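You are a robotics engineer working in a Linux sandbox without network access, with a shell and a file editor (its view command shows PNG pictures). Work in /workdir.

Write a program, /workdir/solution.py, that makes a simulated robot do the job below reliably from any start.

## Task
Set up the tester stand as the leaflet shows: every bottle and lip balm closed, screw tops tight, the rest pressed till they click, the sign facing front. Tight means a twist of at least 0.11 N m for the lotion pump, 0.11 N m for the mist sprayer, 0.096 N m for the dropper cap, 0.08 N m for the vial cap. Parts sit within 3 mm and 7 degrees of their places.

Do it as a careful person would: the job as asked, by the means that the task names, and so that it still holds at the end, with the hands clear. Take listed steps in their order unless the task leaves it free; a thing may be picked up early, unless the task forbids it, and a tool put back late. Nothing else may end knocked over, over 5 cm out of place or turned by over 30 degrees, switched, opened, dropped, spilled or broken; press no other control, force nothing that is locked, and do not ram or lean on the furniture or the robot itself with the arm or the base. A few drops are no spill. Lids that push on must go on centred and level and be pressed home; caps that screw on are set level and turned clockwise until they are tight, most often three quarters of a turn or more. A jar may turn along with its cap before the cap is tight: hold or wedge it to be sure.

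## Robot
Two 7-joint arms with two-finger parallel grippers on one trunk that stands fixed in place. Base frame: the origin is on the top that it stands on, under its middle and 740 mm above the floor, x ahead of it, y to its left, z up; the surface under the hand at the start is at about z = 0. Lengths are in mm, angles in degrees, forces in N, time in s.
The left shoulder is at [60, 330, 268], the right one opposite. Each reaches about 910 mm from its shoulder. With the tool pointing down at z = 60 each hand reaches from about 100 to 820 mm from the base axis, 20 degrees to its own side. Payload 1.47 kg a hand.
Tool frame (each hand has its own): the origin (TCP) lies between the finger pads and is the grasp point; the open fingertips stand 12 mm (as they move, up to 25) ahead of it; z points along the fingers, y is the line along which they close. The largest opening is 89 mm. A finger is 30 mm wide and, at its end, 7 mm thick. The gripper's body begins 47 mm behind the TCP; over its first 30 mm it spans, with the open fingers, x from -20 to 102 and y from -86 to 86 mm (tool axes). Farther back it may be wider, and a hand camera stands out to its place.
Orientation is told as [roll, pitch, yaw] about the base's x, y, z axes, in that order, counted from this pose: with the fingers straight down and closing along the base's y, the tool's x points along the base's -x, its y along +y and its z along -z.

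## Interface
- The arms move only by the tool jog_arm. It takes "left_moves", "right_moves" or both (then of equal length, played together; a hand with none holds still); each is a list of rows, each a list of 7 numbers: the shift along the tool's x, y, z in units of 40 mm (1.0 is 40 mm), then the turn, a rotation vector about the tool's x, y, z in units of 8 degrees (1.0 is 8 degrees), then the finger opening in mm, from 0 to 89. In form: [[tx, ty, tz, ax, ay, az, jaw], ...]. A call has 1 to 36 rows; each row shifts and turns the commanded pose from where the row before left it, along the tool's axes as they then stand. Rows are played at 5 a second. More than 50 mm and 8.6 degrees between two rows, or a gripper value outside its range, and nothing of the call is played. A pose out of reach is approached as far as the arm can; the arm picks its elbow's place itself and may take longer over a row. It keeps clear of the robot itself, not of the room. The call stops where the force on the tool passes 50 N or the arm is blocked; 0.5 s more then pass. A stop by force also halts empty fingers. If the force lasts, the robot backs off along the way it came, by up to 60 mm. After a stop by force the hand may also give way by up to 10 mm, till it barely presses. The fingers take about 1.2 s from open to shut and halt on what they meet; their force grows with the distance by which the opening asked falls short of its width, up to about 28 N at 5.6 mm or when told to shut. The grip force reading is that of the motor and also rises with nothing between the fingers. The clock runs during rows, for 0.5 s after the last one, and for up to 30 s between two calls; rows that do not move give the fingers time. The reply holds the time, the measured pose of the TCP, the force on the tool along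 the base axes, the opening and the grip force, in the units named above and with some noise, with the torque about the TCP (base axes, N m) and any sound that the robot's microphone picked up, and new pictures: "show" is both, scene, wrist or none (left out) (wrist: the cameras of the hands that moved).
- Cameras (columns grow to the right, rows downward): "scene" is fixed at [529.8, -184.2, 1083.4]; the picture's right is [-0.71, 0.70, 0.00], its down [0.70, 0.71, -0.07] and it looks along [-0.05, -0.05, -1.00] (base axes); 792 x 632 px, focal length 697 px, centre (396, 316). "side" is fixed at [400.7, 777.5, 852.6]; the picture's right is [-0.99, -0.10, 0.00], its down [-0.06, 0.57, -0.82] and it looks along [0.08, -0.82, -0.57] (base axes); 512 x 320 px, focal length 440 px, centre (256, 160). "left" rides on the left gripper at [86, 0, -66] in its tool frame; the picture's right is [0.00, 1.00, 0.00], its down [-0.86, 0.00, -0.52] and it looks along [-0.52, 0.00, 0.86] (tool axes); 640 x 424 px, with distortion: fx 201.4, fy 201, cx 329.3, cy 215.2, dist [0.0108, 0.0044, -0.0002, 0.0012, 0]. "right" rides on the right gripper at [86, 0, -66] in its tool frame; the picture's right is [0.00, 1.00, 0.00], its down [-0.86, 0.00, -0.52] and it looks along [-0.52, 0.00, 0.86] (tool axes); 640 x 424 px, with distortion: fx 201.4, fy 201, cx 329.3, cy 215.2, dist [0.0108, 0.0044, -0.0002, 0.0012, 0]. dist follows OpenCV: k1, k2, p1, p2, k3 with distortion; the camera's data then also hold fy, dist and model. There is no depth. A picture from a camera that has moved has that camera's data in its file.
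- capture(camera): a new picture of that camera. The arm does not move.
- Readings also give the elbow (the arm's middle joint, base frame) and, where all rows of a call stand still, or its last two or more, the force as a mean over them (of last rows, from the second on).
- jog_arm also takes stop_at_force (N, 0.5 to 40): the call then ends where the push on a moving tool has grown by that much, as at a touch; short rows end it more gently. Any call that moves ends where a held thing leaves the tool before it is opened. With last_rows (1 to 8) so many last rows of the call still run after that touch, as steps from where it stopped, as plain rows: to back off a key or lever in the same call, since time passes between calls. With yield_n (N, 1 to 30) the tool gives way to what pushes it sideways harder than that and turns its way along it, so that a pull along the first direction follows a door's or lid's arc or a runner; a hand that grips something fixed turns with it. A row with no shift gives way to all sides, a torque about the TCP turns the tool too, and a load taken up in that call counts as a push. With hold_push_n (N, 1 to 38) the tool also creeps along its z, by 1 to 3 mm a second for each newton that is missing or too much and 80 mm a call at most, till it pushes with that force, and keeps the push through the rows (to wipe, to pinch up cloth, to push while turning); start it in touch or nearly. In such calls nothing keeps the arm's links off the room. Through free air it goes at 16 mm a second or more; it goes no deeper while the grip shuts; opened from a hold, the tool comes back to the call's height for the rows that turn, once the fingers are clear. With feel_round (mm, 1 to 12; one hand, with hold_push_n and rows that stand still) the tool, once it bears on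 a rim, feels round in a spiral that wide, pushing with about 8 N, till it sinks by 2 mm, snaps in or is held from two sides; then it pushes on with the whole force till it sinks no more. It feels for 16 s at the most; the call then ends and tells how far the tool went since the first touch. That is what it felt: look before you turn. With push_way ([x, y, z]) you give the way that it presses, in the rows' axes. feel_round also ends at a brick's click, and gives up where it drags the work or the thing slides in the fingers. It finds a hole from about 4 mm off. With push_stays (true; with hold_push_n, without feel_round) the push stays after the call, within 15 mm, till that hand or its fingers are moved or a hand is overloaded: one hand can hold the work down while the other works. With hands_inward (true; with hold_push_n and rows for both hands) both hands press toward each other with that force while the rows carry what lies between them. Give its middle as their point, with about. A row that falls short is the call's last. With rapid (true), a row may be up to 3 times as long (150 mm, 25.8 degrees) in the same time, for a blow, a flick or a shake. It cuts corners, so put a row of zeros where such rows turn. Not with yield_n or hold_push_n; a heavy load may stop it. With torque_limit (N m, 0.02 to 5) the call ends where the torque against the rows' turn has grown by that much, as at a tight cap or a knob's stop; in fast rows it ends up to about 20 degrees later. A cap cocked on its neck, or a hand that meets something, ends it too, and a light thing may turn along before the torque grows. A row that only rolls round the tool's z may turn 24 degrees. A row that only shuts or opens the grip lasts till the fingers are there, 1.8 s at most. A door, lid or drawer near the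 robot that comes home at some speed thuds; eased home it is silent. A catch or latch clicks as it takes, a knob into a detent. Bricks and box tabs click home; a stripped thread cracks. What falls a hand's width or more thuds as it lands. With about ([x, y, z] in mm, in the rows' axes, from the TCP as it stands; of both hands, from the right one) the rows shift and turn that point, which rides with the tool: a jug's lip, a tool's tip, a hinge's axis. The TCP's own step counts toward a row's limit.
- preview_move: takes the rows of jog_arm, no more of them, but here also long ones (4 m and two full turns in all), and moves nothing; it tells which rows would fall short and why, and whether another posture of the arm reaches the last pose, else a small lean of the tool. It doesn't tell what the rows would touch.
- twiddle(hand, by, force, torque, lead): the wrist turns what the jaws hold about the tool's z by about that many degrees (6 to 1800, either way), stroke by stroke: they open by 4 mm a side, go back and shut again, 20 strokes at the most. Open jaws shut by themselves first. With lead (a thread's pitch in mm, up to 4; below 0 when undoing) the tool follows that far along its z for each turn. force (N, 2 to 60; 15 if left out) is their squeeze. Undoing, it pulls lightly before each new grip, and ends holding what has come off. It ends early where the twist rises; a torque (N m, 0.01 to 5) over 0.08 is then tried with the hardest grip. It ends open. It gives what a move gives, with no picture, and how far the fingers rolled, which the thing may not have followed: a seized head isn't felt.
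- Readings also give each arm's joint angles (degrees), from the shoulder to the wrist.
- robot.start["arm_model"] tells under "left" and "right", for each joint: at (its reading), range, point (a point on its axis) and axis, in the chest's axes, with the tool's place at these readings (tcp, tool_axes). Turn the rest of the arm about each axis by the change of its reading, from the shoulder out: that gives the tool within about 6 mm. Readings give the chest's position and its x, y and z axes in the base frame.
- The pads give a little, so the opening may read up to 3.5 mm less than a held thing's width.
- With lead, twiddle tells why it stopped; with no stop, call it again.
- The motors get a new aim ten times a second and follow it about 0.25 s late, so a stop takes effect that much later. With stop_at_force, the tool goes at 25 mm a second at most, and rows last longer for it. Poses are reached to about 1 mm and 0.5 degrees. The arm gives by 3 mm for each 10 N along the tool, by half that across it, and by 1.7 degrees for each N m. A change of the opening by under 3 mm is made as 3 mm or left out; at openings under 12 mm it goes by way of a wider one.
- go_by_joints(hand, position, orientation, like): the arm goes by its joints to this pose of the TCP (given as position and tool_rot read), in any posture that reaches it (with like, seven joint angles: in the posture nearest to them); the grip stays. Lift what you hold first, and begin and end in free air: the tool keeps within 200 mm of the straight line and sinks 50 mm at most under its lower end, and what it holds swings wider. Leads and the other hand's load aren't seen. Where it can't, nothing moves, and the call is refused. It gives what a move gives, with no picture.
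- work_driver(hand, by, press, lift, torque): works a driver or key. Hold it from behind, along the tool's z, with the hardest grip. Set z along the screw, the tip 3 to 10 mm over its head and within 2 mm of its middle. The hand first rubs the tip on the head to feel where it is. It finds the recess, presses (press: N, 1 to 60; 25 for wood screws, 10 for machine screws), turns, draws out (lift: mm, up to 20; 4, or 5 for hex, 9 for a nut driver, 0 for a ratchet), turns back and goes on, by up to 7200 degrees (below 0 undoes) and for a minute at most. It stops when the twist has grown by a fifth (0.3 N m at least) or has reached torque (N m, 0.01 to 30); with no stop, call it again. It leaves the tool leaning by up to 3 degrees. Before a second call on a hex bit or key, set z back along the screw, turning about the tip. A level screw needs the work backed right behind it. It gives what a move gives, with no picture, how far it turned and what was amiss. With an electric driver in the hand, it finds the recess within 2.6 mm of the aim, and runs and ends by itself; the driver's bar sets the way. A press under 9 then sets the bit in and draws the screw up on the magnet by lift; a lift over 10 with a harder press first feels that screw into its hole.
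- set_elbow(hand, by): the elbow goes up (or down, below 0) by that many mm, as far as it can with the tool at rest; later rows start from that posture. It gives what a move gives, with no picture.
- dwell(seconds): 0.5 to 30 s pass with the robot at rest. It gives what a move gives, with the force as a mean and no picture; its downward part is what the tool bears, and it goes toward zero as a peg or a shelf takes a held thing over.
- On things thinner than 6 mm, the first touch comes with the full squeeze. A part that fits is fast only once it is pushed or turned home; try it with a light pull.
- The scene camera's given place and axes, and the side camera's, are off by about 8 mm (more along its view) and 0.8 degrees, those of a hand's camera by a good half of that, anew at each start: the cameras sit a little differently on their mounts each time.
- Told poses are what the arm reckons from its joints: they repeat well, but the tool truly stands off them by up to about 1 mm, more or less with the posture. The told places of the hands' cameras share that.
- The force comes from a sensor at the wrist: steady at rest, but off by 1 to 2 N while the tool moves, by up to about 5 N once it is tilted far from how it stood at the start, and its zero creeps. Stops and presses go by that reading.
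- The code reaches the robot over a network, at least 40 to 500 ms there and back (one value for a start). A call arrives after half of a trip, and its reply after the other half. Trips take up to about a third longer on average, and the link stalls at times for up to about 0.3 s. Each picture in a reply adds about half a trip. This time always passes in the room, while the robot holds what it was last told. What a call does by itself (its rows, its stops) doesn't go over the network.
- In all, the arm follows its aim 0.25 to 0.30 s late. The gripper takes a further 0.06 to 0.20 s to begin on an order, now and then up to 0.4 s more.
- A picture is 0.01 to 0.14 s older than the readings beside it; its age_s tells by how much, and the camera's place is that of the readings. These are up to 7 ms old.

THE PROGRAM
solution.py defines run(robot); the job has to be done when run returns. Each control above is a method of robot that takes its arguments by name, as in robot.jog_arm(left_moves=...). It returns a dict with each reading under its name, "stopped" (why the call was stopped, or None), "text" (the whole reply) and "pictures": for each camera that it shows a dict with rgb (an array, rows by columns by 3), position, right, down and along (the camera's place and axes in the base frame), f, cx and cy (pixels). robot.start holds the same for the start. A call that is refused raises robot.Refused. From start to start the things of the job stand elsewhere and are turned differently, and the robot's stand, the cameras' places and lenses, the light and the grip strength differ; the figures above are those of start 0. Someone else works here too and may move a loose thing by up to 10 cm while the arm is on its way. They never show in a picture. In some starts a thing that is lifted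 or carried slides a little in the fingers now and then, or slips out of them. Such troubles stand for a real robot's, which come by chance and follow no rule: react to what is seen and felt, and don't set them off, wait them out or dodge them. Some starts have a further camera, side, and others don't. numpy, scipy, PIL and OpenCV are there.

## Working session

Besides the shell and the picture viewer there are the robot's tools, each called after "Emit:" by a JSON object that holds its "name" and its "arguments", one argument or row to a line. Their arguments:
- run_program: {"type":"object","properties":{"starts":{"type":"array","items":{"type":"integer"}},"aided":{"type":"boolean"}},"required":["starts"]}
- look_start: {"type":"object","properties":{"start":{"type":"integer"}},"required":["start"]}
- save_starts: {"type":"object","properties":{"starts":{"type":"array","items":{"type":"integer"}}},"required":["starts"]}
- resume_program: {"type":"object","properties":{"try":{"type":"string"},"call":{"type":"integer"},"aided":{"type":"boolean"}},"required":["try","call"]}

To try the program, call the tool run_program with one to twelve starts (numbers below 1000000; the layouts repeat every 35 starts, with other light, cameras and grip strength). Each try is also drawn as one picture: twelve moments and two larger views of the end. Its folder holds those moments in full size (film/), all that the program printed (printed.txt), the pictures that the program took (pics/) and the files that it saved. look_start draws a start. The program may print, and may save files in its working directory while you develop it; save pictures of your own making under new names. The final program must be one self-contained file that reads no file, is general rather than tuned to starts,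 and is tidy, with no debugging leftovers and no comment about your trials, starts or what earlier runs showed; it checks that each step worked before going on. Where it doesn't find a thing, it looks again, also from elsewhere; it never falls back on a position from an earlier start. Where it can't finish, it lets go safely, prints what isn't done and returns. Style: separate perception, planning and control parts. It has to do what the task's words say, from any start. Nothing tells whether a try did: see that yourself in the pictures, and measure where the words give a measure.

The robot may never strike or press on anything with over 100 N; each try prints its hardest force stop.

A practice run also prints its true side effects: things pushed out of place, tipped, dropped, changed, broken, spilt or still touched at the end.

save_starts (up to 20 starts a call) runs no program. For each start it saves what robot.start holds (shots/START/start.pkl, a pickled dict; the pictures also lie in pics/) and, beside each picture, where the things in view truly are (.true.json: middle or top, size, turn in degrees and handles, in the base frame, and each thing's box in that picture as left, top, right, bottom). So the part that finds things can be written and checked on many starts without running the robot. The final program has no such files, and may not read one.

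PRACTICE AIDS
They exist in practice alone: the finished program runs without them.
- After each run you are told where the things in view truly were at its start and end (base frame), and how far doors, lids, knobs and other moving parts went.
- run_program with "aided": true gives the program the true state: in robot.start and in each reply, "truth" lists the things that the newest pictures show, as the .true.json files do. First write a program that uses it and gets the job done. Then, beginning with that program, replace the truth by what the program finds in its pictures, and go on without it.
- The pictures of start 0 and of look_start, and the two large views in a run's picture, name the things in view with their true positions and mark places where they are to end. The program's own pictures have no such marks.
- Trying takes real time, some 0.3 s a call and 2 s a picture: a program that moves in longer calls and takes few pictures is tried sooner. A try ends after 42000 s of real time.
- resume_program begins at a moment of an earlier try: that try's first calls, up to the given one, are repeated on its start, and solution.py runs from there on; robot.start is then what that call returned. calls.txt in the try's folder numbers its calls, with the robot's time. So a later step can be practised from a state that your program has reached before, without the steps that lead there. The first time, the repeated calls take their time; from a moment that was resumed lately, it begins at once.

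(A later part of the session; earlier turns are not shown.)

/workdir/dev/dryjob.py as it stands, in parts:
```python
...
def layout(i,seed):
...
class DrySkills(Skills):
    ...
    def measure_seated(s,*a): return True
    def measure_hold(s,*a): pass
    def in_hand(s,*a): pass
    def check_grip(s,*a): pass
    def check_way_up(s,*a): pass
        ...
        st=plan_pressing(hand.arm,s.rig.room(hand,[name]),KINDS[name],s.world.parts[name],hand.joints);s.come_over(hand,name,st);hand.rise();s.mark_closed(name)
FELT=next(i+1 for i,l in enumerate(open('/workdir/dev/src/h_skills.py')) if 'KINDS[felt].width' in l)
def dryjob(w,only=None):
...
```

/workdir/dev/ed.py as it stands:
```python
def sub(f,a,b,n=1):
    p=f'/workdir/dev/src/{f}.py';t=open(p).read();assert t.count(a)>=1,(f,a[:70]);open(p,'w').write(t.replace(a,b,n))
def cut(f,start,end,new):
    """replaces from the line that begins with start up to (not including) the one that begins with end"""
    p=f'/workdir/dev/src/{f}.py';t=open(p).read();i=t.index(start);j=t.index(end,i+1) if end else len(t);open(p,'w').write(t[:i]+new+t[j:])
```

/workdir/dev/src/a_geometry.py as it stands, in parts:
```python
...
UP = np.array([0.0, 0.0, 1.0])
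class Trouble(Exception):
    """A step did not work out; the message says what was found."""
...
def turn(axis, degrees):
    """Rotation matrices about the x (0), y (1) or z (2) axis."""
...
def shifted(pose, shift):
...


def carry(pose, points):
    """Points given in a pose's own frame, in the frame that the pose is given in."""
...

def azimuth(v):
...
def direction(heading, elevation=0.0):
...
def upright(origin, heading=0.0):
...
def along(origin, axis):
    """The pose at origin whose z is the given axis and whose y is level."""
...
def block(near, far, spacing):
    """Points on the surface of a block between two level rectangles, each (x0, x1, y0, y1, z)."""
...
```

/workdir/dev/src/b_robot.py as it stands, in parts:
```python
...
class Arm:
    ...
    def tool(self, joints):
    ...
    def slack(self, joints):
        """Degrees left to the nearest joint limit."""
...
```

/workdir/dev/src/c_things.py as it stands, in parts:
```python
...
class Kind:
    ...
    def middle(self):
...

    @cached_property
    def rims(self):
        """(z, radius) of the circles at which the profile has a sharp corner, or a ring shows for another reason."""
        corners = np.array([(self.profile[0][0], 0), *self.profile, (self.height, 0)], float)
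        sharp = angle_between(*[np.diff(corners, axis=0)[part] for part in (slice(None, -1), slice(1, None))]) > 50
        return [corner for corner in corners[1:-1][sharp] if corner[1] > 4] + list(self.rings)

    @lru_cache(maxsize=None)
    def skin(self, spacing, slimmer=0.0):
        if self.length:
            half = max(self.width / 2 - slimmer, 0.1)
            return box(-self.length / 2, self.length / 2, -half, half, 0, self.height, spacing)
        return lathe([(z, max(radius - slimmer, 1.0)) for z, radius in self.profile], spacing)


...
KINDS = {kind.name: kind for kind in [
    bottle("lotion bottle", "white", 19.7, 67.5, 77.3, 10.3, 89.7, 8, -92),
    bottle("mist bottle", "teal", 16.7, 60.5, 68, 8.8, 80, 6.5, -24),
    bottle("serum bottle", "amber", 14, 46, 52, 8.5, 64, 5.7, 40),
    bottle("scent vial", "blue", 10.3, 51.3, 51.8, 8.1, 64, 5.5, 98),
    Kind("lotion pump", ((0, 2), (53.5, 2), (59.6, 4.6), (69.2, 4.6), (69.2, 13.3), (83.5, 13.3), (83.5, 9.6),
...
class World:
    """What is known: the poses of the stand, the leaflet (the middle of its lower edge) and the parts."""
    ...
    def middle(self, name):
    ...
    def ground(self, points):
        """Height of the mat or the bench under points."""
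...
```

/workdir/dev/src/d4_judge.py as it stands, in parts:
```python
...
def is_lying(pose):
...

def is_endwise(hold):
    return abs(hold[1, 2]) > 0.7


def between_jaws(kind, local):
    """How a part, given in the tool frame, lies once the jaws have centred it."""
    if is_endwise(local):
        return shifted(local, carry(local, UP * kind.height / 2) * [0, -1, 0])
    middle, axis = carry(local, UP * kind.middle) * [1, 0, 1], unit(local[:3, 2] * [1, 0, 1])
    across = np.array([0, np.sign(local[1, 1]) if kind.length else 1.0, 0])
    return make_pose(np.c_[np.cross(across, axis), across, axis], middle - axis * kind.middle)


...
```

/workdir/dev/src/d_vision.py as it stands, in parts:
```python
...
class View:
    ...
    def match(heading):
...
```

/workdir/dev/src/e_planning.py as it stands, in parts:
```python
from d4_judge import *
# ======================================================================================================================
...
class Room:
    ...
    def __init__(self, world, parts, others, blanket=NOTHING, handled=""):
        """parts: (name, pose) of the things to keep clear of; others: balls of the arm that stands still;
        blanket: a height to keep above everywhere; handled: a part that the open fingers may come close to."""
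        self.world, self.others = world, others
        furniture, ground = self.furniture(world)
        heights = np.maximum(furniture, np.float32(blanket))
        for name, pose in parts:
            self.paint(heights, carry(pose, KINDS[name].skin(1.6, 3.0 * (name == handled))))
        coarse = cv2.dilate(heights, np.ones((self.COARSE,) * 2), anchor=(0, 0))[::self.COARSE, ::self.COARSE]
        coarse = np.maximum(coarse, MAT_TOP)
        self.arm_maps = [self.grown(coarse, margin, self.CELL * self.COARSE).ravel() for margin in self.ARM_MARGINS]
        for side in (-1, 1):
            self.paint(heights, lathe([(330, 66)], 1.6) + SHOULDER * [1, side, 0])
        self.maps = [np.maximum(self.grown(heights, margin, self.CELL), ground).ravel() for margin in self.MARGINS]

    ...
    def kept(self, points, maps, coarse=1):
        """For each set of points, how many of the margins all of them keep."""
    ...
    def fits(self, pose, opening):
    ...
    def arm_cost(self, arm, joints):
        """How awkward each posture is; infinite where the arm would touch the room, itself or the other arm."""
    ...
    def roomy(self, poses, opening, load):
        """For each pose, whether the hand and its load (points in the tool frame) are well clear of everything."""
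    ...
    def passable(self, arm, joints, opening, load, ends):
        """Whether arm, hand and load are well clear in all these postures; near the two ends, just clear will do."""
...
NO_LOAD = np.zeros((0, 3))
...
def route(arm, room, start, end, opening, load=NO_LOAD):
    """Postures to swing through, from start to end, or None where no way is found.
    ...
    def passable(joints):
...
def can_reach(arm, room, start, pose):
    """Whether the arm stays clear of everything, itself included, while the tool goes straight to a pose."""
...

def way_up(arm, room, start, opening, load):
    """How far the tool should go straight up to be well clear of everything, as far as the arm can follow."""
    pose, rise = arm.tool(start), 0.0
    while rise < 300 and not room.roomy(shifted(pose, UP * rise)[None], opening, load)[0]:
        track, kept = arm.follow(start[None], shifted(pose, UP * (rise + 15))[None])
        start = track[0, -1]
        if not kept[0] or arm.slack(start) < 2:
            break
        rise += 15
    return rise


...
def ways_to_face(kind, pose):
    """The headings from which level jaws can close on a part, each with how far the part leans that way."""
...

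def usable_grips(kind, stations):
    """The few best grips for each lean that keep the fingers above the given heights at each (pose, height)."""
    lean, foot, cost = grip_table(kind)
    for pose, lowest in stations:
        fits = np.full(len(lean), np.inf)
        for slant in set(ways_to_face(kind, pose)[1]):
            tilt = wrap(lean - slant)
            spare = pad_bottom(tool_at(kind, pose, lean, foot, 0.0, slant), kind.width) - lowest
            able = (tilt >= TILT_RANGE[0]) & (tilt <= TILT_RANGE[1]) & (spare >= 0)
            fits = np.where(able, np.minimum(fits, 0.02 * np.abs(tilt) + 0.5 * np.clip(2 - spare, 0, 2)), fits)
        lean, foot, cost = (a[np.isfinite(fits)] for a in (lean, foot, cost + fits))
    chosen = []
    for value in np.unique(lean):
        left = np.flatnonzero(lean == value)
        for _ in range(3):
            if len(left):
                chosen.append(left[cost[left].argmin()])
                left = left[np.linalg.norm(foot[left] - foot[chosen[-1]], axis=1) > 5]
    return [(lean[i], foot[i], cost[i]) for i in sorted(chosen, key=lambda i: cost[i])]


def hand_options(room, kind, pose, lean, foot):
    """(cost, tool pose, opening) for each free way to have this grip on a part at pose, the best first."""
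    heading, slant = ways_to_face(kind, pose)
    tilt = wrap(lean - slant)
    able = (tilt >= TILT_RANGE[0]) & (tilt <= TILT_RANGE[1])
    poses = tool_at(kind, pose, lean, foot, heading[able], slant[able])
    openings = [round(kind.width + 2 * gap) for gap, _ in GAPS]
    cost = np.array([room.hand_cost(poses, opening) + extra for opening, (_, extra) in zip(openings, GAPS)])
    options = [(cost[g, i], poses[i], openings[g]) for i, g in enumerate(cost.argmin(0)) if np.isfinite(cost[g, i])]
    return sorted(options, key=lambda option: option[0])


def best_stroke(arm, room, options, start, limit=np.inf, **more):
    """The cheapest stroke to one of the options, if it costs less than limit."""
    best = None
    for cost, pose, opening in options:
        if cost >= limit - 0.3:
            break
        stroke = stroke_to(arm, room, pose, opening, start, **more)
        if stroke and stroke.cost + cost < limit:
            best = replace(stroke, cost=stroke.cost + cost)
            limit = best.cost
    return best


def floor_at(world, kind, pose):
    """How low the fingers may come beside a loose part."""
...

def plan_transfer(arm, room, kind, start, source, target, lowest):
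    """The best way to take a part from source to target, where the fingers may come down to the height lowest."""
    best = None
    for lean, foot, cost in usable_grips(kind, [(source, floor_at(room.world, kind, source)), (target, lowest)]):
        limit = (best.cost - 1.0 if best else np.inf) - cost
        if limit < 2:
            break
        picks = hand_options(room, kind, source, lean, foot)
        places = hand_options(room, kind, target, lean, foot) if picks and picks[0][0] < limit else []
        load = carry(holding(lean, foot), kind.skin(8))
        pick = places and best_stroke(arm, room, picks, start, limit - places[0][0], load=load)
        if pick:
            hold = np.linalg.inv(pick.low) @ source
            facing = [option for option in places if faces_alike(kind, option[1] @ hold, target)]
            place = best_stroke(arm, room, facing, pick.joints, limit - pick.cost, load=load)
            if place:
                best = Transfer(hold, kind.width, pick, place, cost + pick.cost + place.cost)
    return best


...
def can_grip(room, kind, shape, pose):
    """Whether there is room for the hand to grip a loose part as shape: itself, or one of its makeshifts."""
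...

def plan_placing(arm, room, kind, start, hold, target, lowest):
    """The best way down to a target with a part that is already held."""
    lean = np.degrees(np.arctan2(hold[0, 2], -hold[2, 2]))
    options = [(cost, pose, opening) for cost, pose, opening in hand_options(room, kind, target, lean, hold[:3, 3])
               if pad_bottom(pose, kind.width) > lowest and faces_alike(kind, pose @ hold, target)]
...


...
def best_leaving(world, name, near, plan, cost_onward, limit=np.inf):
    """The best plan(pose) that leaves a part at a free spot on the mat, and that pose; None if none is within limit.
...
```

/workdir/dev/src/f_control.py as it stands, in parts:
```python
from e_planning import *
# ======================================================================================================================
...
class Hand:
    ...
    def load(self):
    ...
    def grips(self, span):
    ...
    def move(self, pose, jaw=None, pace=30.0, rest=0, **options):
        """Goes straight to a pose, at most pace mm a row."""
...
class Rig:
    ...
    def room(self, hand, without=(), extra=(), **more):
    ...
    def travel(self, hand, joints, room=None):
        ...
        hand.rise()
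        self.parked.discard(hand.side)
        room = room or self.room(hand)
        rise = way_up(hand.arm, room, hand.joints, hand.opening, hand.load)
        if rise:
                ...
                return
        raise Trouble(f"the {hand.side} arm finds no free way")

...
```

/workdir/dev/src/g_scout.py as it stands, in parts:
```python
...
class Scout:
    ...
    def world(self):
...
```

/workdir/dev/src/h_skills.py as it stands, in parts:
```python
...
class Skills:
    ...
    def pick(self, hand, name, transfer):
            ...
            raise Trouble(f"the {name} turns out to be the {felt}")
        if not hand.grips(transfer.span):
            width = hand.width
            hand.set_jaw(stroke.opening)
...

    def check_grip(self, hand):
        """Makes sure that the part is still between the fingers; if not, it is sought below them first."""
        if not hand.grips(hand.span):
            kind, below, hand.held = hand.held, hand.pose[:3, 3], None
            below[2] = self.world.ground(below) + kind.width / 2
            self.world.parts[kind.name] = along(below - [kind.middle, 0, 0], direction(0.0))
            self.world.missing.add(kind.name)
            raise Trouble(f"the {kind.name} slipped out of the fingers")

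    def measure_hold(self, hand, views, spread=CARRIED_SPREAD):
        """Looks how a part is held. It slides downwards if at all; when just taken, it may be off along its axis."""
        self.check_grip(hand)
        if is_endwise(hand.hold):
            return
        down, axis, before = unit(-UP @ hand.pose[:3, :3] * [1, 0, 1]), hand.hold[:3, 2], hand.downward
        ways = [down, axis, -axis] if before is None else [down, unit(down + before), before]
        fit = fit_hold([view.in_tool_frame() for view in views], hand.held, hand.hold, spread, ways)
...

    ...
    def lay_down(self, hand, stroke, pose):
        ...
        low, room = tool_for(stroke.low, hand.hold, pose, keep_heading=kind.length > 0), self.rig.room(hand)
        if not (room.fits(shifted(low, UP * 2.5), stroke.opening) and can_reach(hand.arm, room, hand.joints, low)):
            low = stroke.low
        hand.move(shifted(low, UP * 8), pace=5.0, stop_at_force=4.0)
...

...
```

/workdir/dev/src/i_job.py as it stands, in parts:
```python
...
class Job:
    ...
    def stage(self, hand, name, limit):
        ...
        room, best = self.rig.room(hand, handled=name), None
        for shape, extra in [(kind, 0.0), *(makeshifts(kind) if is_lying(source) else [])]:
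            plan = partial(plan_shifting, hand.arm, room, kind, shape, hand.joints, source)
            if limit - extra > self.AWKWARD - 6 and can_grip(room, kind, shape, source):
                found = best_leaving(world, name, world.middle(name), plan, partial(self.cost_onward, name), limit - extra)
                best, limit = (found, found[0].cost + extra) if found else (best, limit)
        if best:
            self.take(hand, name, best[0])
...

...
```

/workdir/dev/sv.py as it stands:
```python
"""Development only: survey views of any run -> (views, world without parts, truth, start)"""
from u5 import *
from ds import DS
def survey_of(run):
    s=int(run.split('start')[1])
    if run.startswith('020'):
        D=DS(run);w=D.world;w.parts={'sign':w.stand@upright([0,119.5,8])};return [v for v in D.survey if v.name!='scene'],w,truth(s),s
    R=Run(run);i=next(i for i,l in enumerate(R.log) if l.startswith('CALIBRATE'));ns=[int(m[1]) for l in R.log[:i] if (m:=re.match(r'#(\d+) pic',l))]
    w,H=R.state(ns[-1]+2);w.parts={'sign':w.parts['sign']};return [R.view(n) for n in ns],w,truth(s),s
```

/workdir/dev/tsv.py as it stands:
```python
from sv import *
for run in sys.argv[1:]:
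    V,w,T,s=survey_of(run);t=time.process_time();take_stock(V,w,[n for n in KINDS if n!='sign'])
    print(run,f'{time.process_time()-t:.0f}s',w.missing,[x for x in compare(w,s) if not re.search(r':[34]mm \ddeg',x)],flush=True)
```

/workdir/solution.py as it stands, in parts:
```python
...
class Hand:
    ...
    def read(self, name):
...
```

View /workdir/pics/m.png

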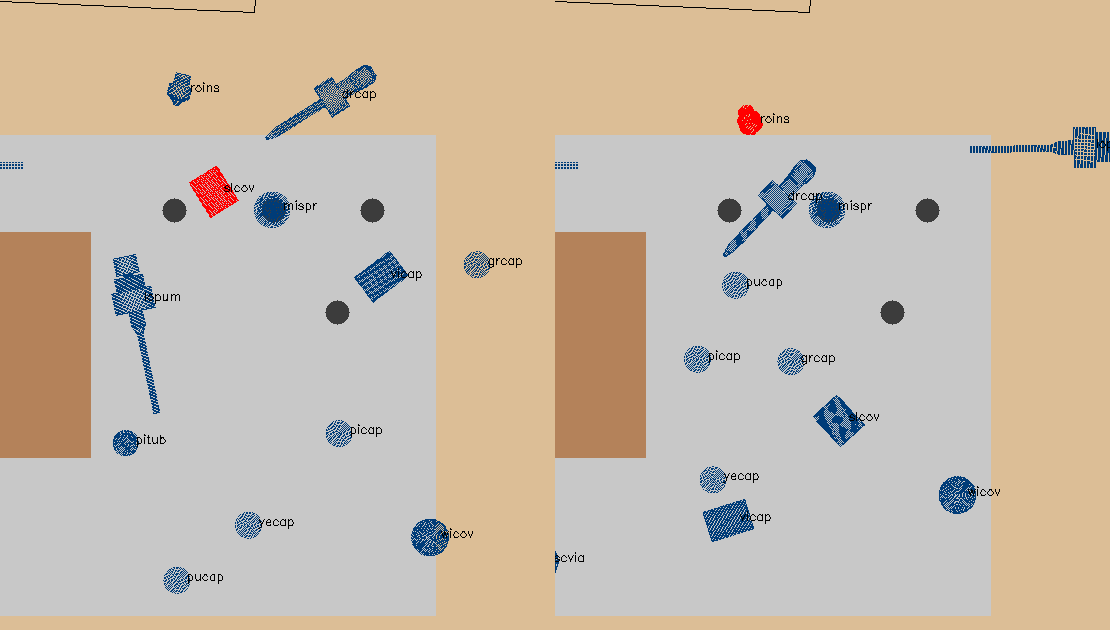

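```bash
cd /workdir/dev; python - <<'E'
from ed import *
cut('e_planning','''@lru_cache(maxsize=None)
def makeshifts(''','''def plan_placing(''','''@dataclass(frozen=True)
class StandIn:
    """What a loose part is taken for when it is only moved: itself, itself with another band, or an upright block."""

    kind: Kind
    shape: Kind
    cost: float = 0.0
    askew: float = 0.0                           # the angle from the part's axis to the sides of the block

    def pose(self, pose):
        if self.shape.length == self.kind.length:
            return pose
        return upright(carry(pose, UP * self.kind.height / 2) - UP * self.shape.height / 2, azimuth(pose[:3, 2]) + self.askew)

    def is_free(self, room, pose):
        """Whether there is room for the hand to grip it at all."""
        shape, pose = self.shape, self.pose(pose)
        return any(hand_options(room, shape, pose, lean, foot)
                   for lean, foot, _ in usable_grips(shape, [(pose, floor_at(room.world, shape, pose))], self.VARIETY))

    def plan(self, arm, room, start, source, target):
        """The best way to move it from source to target. Only with its own band can it be stood up."""
        if self.cost and not is_lying(target):
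            return None
        ends = self.pose(source), self.pose(target)
        transfer = plan_transfer(arm, room, self.shape, start, *ends, floor_at(room.world, self.shape, ends[1]), self.VARIETY)
        return transfer and replace(transfer, hold=np.linalg.inv(transfer.pick.low) @ source)

    VARIETY = 6


@lru_cache(maxsize=None)
def stand_ins(kind):
    """The stand-ins for a lying part, the best first."""
    found, stoutest = [StandIn(kind, kind)], 2 * max(radius for _, radius in kind.profile)
    for (z0, r0), (z1, r1) in zip(kind.profile, kind.profile[1:]):
        cuts = np.linspace(z0, z1, int((z1 - z0) / 24) + 2).tolist()
        found += [StandIn(kind, replace(kind, band=band), 3.0 if r0 > 4 else 7.0) for band in zip(cuts, cuts[1:])
                  if z1 - z0 > 7 and abs(r1 - r0) < 0.7 and abs(np.mean(band) - kind.middle) > 9]
    for askew in range(15, 180, 15) if kind.height < 35 else [90] * (kind.height < 70):
        length, width = 2 * np.abs((kind.skin(2.0)[:, [2, 1]] - [kind.height / 2, 0]) @ turn(2, askew)[:2, :2]).max(0)
        shape = replace(kind, profile=((0, width / 2), (stoutest, width / 2)), length=length,
                        band=(0.25 * stoutest, 0.75 * stoutest))
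        found.append(StandIn(kind, shape, 3.0 + 0.15 * abs((askew + 45) % 90 - 45), askew))
    return sorted(found, key=lambda stand_in: stand_in.cost)


''')
sub('e_planning','''    askew: float = 0.0                           # the angle from the part's axis to the sides of the block
''','''    askew: float = 0.0                           # the angle from the part's axis to the sides of the block
    VARIETY = 6
''')
sub('e_planning','''
    VARIETY = 6


@lru''','''

@lru''')
sub('e_planning','def usable_grips(kind, stations):','def usable_grips(kind, stations, variety):')
sub('e_planning','''        for _ in range(3):
            if len(left):''','''        for _ in range(variety):
            if len(left):''')
sub('e_planning','def plan_transfer(arm, room, kind, start, source, target, lowest):','def plan_transfer(arm, room, kind, start, source, target, lowest, variety=3):')
sub('e_planning','''    best = None
    for lean, foot, cost in usable_grips(kind, [(source, floor_at(room.world, kind, source)), (target, lowest)]):''','''    best, stations = None, [(source, floor_at(room.world, kind, source)), (target, lowest)]
    for lean, foot, cost in usable_grips(kind, stations, variety):''')
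cut('e_planning','''def hand_options(''','''    heading, slant = ways_to_face(kind, pose)
    tilt''','''def hand_options(room, kind, pose, lean, foot):
    """(cost, tool pose, opening) for each free way to have this grip on a part at pose, the best first."""
    key = kind, pose.tobytes(), lean, foot.tobytes()
    if key in room.options:
        return room.options[key]
''')
sub('e_planning','''    return sorted(options, key=lambda option: option[0])


def best_stroke''','''    return room.options.setdefault(key, sorted(options, key=lambda option: option[0]))


def best_stroke''')
sub('e_planning','''        self.world, self.others = world, others
''','''        self.world, self.others = world, others
        self.options = {}                        # the free ways to have a grip, as far as they have been worked out
''')
sub('i_job','''        for shape, extra in [(kind, 0.0), *(makeshifts(kind) if is_lying(source) else [])]:
            plan = partial(plan_shifting, hand.arm, room, kind, shape, hand.joints, source)
            if limit - extra > self.AWKWARD - 6 and can_grip(room, kind, shape, source):
                found = best_leaving(world, name, world.middle(name), plan, partial(self.cost_onward, name), limit - extra)
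                best, limit = (found, found[0].cost + extra) if found else (best, limit)
''','''        for stand_in in stand_ins(kind) if is_lying(source) else [StandIn(kind, kind)]:
            if limit - stand_in.cost > self.AWKWARD - 3 and stand_in.is_free(room, source):
                plan = partial(stand_in.plan, hand.arm, room, hand.joints, source)
                found = best_leaving(world, name, world.middle(name), plan, partial(self.cost_onward, name),
                                     limit - stand_in.cost)
                best, limit = (found, found[0].cost + stand_in.cost - 2) if found else (best, limit)
''')
sub('d4_judge','''def is_endwise(hold):
    return abs(hold[1, 2]) > 0.7
''','''def is_askew(hold):
    """Whether a part is held otherwise than across its axis."""
    return abs(hold[1, 2]) > 0.18
''')
sub('d4_judge','is_endwise(local)','is_askew(local)')
sub('h_skills','is_endwise(hand.hold)','is_askew(hand.hold)')
sub('h_skills','''        if not hand.grips(transfer.span):
            width''','''        if not (hand.grips(transfer.span) or is_askew(transfer.hold) and hand.width > kind.width - 4):
            width''')
cut('h_skills','''    def check_grip(''','''    def measure_hold(''','''    def check_grip(self, hand):
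        """Makes sure that the part is still between the fingers as it was; if it is gone, it is sought below them."""
        kind, below = hand.held, hand.pose[:3, 3]
        if hand.grips(hand.span):
            return
        if hand.width > 2 and hand.grips(hand.width):
            hand.span = hand.width
            if is_askew(hand.hold):
                return
            raise Trouble(f"the {kind.name} has slid out of its grip")
        hand.held, below[2] = None, self.world.ground(below) + kind.width / 2
        self.world.parts[kind.name] = along(below - [kind.middle, 0, 0], direction(0.0))
        self.world.missing.add(kind.name)
        raise Trouble(f"the {kind.name} slipped out of the fingers")

''')
sub('h_skills','''        if not (room.fits(shifted(low, UP * 2.5), stroke.opening) and can_reach(hand.arm, room, hand.joints, low)):
''','''        if is_askew(hand.hold) or not (room.fits(shifted(low, UP * 2.5), stroke.opening)
                                       and can_reach(hand.arm, room, hand.joints, low)):
''')
E
grep -h -A4 "left the tool" ../runs/031_start{2,5}/out.txt | cut -c1-175 | head -24
cat > a1.py <<'E'
from dryjob import *
i,name=((7,'slim cover'),(12,'roller insert'))[int(sys.argv[1])]
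w=layout(i,3);t=time.process_time();dryjob(w,[name]);print(name in w.closed,f'{time.process_time()-t:.0f}s',flush=True)
E
(python a1.py 0 > /tmp/o1 2>&1 & python a1.py 1 > /tmp/o2 2>&1; wait); cat /tmp/o1 /tmp/o2 | cut -c1-200
```

```text
#66 123s R jog4  p[640.4,-575.4,170.4] r[-1,-0,-140] F[0.1,0.1,-0.1] M[-0.020,0.010,-0.010] w0.0 g11 STOP4 the held thing left the tool
#67 pic right
Trouble: the mist bottle slipped out of the fingers.
STEP mist bottle
#68 125s R jog1  p[640.8,-575.6,169.9] r[-1,-0,-140] F[0.0,0.3,0.0] M[-0.060,0.000,0.000] w55.5 g0 
--
#1043 1866s R jog14 {'stop_at_force': 4.0} p[648.0,-244.3,46.5] r[-0,-6,-150] F[0.2,0.1,1.3] M[0.030,0.010,-0.010] w0.0 g22 STOP14 the held thing left the tool
#1044 1868s R jog1  p[648.0,-244.1,46.5] r[-0,-6,-150] F[0.3,-0.2,1.2] M[0.060,0.010,-0.010] w34.8 g0 
#1045 1869s R jog3  p[648.1,-244.0,112.7] r[-0,-6,-150] F[-0.2,-0.5,0.9] M[0.100,-0.030,-0.020] w34.8 g0 
STEP yellow cap
#1046 1870s R jog1  p[648.3,-244.1,112.7] r[-0,-6,-150] F[0.0,-0.6,0.8] M[0.120,-0.010,-0.020] w55.9 g0 
--
#749 1322s R go_by_j dq82 q[-3,45,-2,68,-10,54,-135]  p[772.4,-417.3,146.7] r[1,-16,-44] F[1.5,2.6,0.9] M[-0.220,0.230,-0.070] w0.0 g23 stopped (right hand): the held thing le
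Trouble: the right arm was stopped on its way (stopped (right hand): the held thing left the tool; the commanded pose is now the measured one).
Putting down: the pink tube slipped out of the fingers.
STEP pink tube
#750 1324s R jog1  p[771.7,-420.8,145.5] r[0,-16,-44] F[0.6,-0.3,-0.6] M[0.040,0.090,0.010] w56.6 g0 
#751 1325s R jog1  p[771.5,-420.8,160.0] r[0,-16,-44] F[0.6,-0.2,-0.2] M[0.040,0.100,0.010] w56.6 g0 
STEP slim cover
LOCATE slim cover set() [212.5 102.2  19. ] [0. 0. 0.] h-103 t90
PLAN slim cover 33.1 right span32 [ 0.5 13.  21.6] (17, 0, 50, 22.8) (30, 0, 50, 1.5)
Trouble: the right arm finds no free way.
STEP slim cover
LOCATE slim cover set() [212.5 102.2  19. ] [0. 0. 0.] h-103 t90
PLAN slim cover 33.9 right span32 [ 0.5 13.  21.6] (17, 0, 50, 22.6) (-195, 0, 50, 1.6)
LOCATE slim cover set() [ 318.  -138.    18.9] [0. 0. 0.] h45 t90
PLAN slim cover 5.4 right span22 [-21.   -0.   17.5] (-90, 0, 40, 0.5) (-245, 90, 40, 2.7)
True 38s
STEP roller insert
LOCATE roller insert set() [200.  148.3   8.5] [0. 0. 0.] h66 t131
PLAN roller insert 25.7 right span17 [ 3.3  2.1 15. ] (-84, -10, 35, 11.9) (-285, -10, 35, 1.5)
LOCATE roller insert set() [ 110.9 -138.    15.5] [0. 0. 0.] h-135 t90
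PLAN roller insert 9.6 right span15 [-23.2   0.   20.5] (-270, 0, 33, 1.3) (-215, 90, 33, 3.4)
True 37s
```

```bash
cd /workdir/dev; cat > a1.py <<'E'
from dryjob import *
import f_control
old=f_control.route
def rt(arm,room,start,end,opening,load=NO_LOAD):
    t=time.process_time();r=old(arm,room,start,end,opening,load)
    if r is None:
        ends=arm.tool(np.array([start,end]))[:,:3,3]
        for q in(start,end): print('   ',q,room.arm_cost(arm,q[None]),room.passable(arm,q[None],opening,load,ends),room.roomy(arm.tool(q)[None],opening,load),carry(np.linalg.inv(room.world.stand),arm.tool(q)[:3,3]),len(load))
        print(f'{time.process_time()-t:.0f}s');sys.exit()
    return r
f_control.route=rt
w=layout(7,3);dryjob(w,['slim cover'])
E
python a1.py
```

```text
STEP slim cover
LOCATE slim cover set() [212.5 102.2  19. ] [0. 0. 0.] h-103 t90
PLAN slim cover 33.1 right span32 [ 0.5 13.  21.6] (17, 0, 50, 22.8) (30, 0, 50, 1.5)
    [ 79.5  -6.1 -20.5 160.8 -46.1  59.8 156. ] [1.6] True [ True] [259.1  90.7  58.8] 0
    [ 110.8   35.8 -114.2  143.4 -141.7  -59.5   -2.1] [7.7] True [ True] [215.4 103.1 149.4] 0
2s
```

```bash
cd /workdir/dev; python - <<'E'
from ed import *
sub('e_planning','''def way_up(arm, room, start, opening, load):''','''def way_up(arm, room, start, opening, load, least):''')
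sub('e_planning','''    while rise < 300 and not room.roomy(shifted(pose, UP * rise)[None], opening, load)[0]:''','''    while rise < least or rise < 300 and not room.roomy(shifted(pose, UP * rise)[None], opening, load)[0]:''')
sub('e_planning','''        if not kept[0] or arm.slack(start) < 2:''','''        if not kept[0] or arm.slack(start) < 2 or rise >= 30 and np.isinf(room.arm_cost(arm, start[None])[0]):''')
cut('f_control','''        rise = way_up(''','''        raise Trouble(f"the {hand.side} arm finds no''','''        for least in (0, 45, 45, 0):
            rise = way_up(hand.arm, room, hand.joints, hand.opening, hand.load, least)
            if rise:
                hand.move(shifted(hand.pose, UP * rise))
            way = route(hand.arm, room, hand.joints, joints, hand.opening, hand.load)
            if way and all(map(hand.swing, way)):
                return
''')
E
cat > a1.py <<'E'
from dryjob import *
w=layout(7,3);dryjob(w,['slim cover'])
E
python a1.py; cat > a2.py <<'E'
from dryjob import *
import io,contextlib
for i in sys.argv[1:]:
    w=World(**pickle.load(open(f'worlds/{i}.pkl','rb')));t=time.process_time();buf=io.StringIO()
    with contextlib.redirect_stdout(buf): job=dryjob(w)
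    L=buf.getvalue().split('\n')
    print(i,f'{time.process_time()-t:.0f}s',[n for n in KINDS if n not in w.closed],[l[:60] for l in L if l.startswith(('Trouble','!!!','A view','Putting'))],[' '.join(l.split()[1:6]) for l in L if l.startswith('PLAN') and float(re.match(r'PLAN \D+ ([\d.]+)',l)[1])>16],flush=True)
E
cp a2.py dryreal.py; (python a2.py 0 1 2 3 > /tmp/o1 2>&1 & python a2.py 4 5 8 13 > /tmp/o2 2>&1; wait); cat /tmp/o1 /tmp/o2 | cut -c1-400
```

```text
STEP slim cover
LOCATE slim cover set() [212.5 102.2  19. ] [0. 0. 0.] h-103 t90
PLAN slim cover 33.1 right span32 [ 0.5 13.  21.6] (17, 0, 50, 22.8) (30, 0, 50, 1.5)
LOCATE slim cover set() [229.3 -49.5  18.9] [0. 0. 0.] h-90 t90
PLAN slim cover 5.1 right span22 [-21.    0.   17.5] (-225, 0, 40, 0.6) (-245, 90, 40, 2.3)
0 54s [] [] ['slim cover 17.3 right span22']
1 63s [] [] ['dropper cap 22.6 right span23', 'roller insert 21.4 right span15', 'purple tube 16.2 right span17']
2 50s [] [] ['roller insert 22.4 right span15']
3 129s [] [] ['roller insert 23.7 right span21', 'wide cover 24.4 right span25', 'vial cap 18.8 right span21']
4 43s [] [] ['lotion pump 19.7 right span27']
5 94s [] ['!!! jog leaves the reach [  96.   -28.   -47.3  152.5  153.4'] ['dropper cap 26.1 right span23', 'roller insert 19.0 right span21', 'vial cap 17.6 right span21']
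8 59s [] [] ['lotion pump 20.2 right span27', 'dropper cap 19.6 right span23', 'roller insert 16.3 right span15']
13 60s [] ['!!! jog leaves the reach [  99.9  -27.9  -47.   152.5  153.7'] ['lotion pump 16.5 right span15', 'yellow cap 16.1 right span17']
```

```bash
cd /workdir/dev
python build.py; python -c "import ast;ast.parse(open('/workdir/solution.py').read())"
```

```text
3044 lines
```

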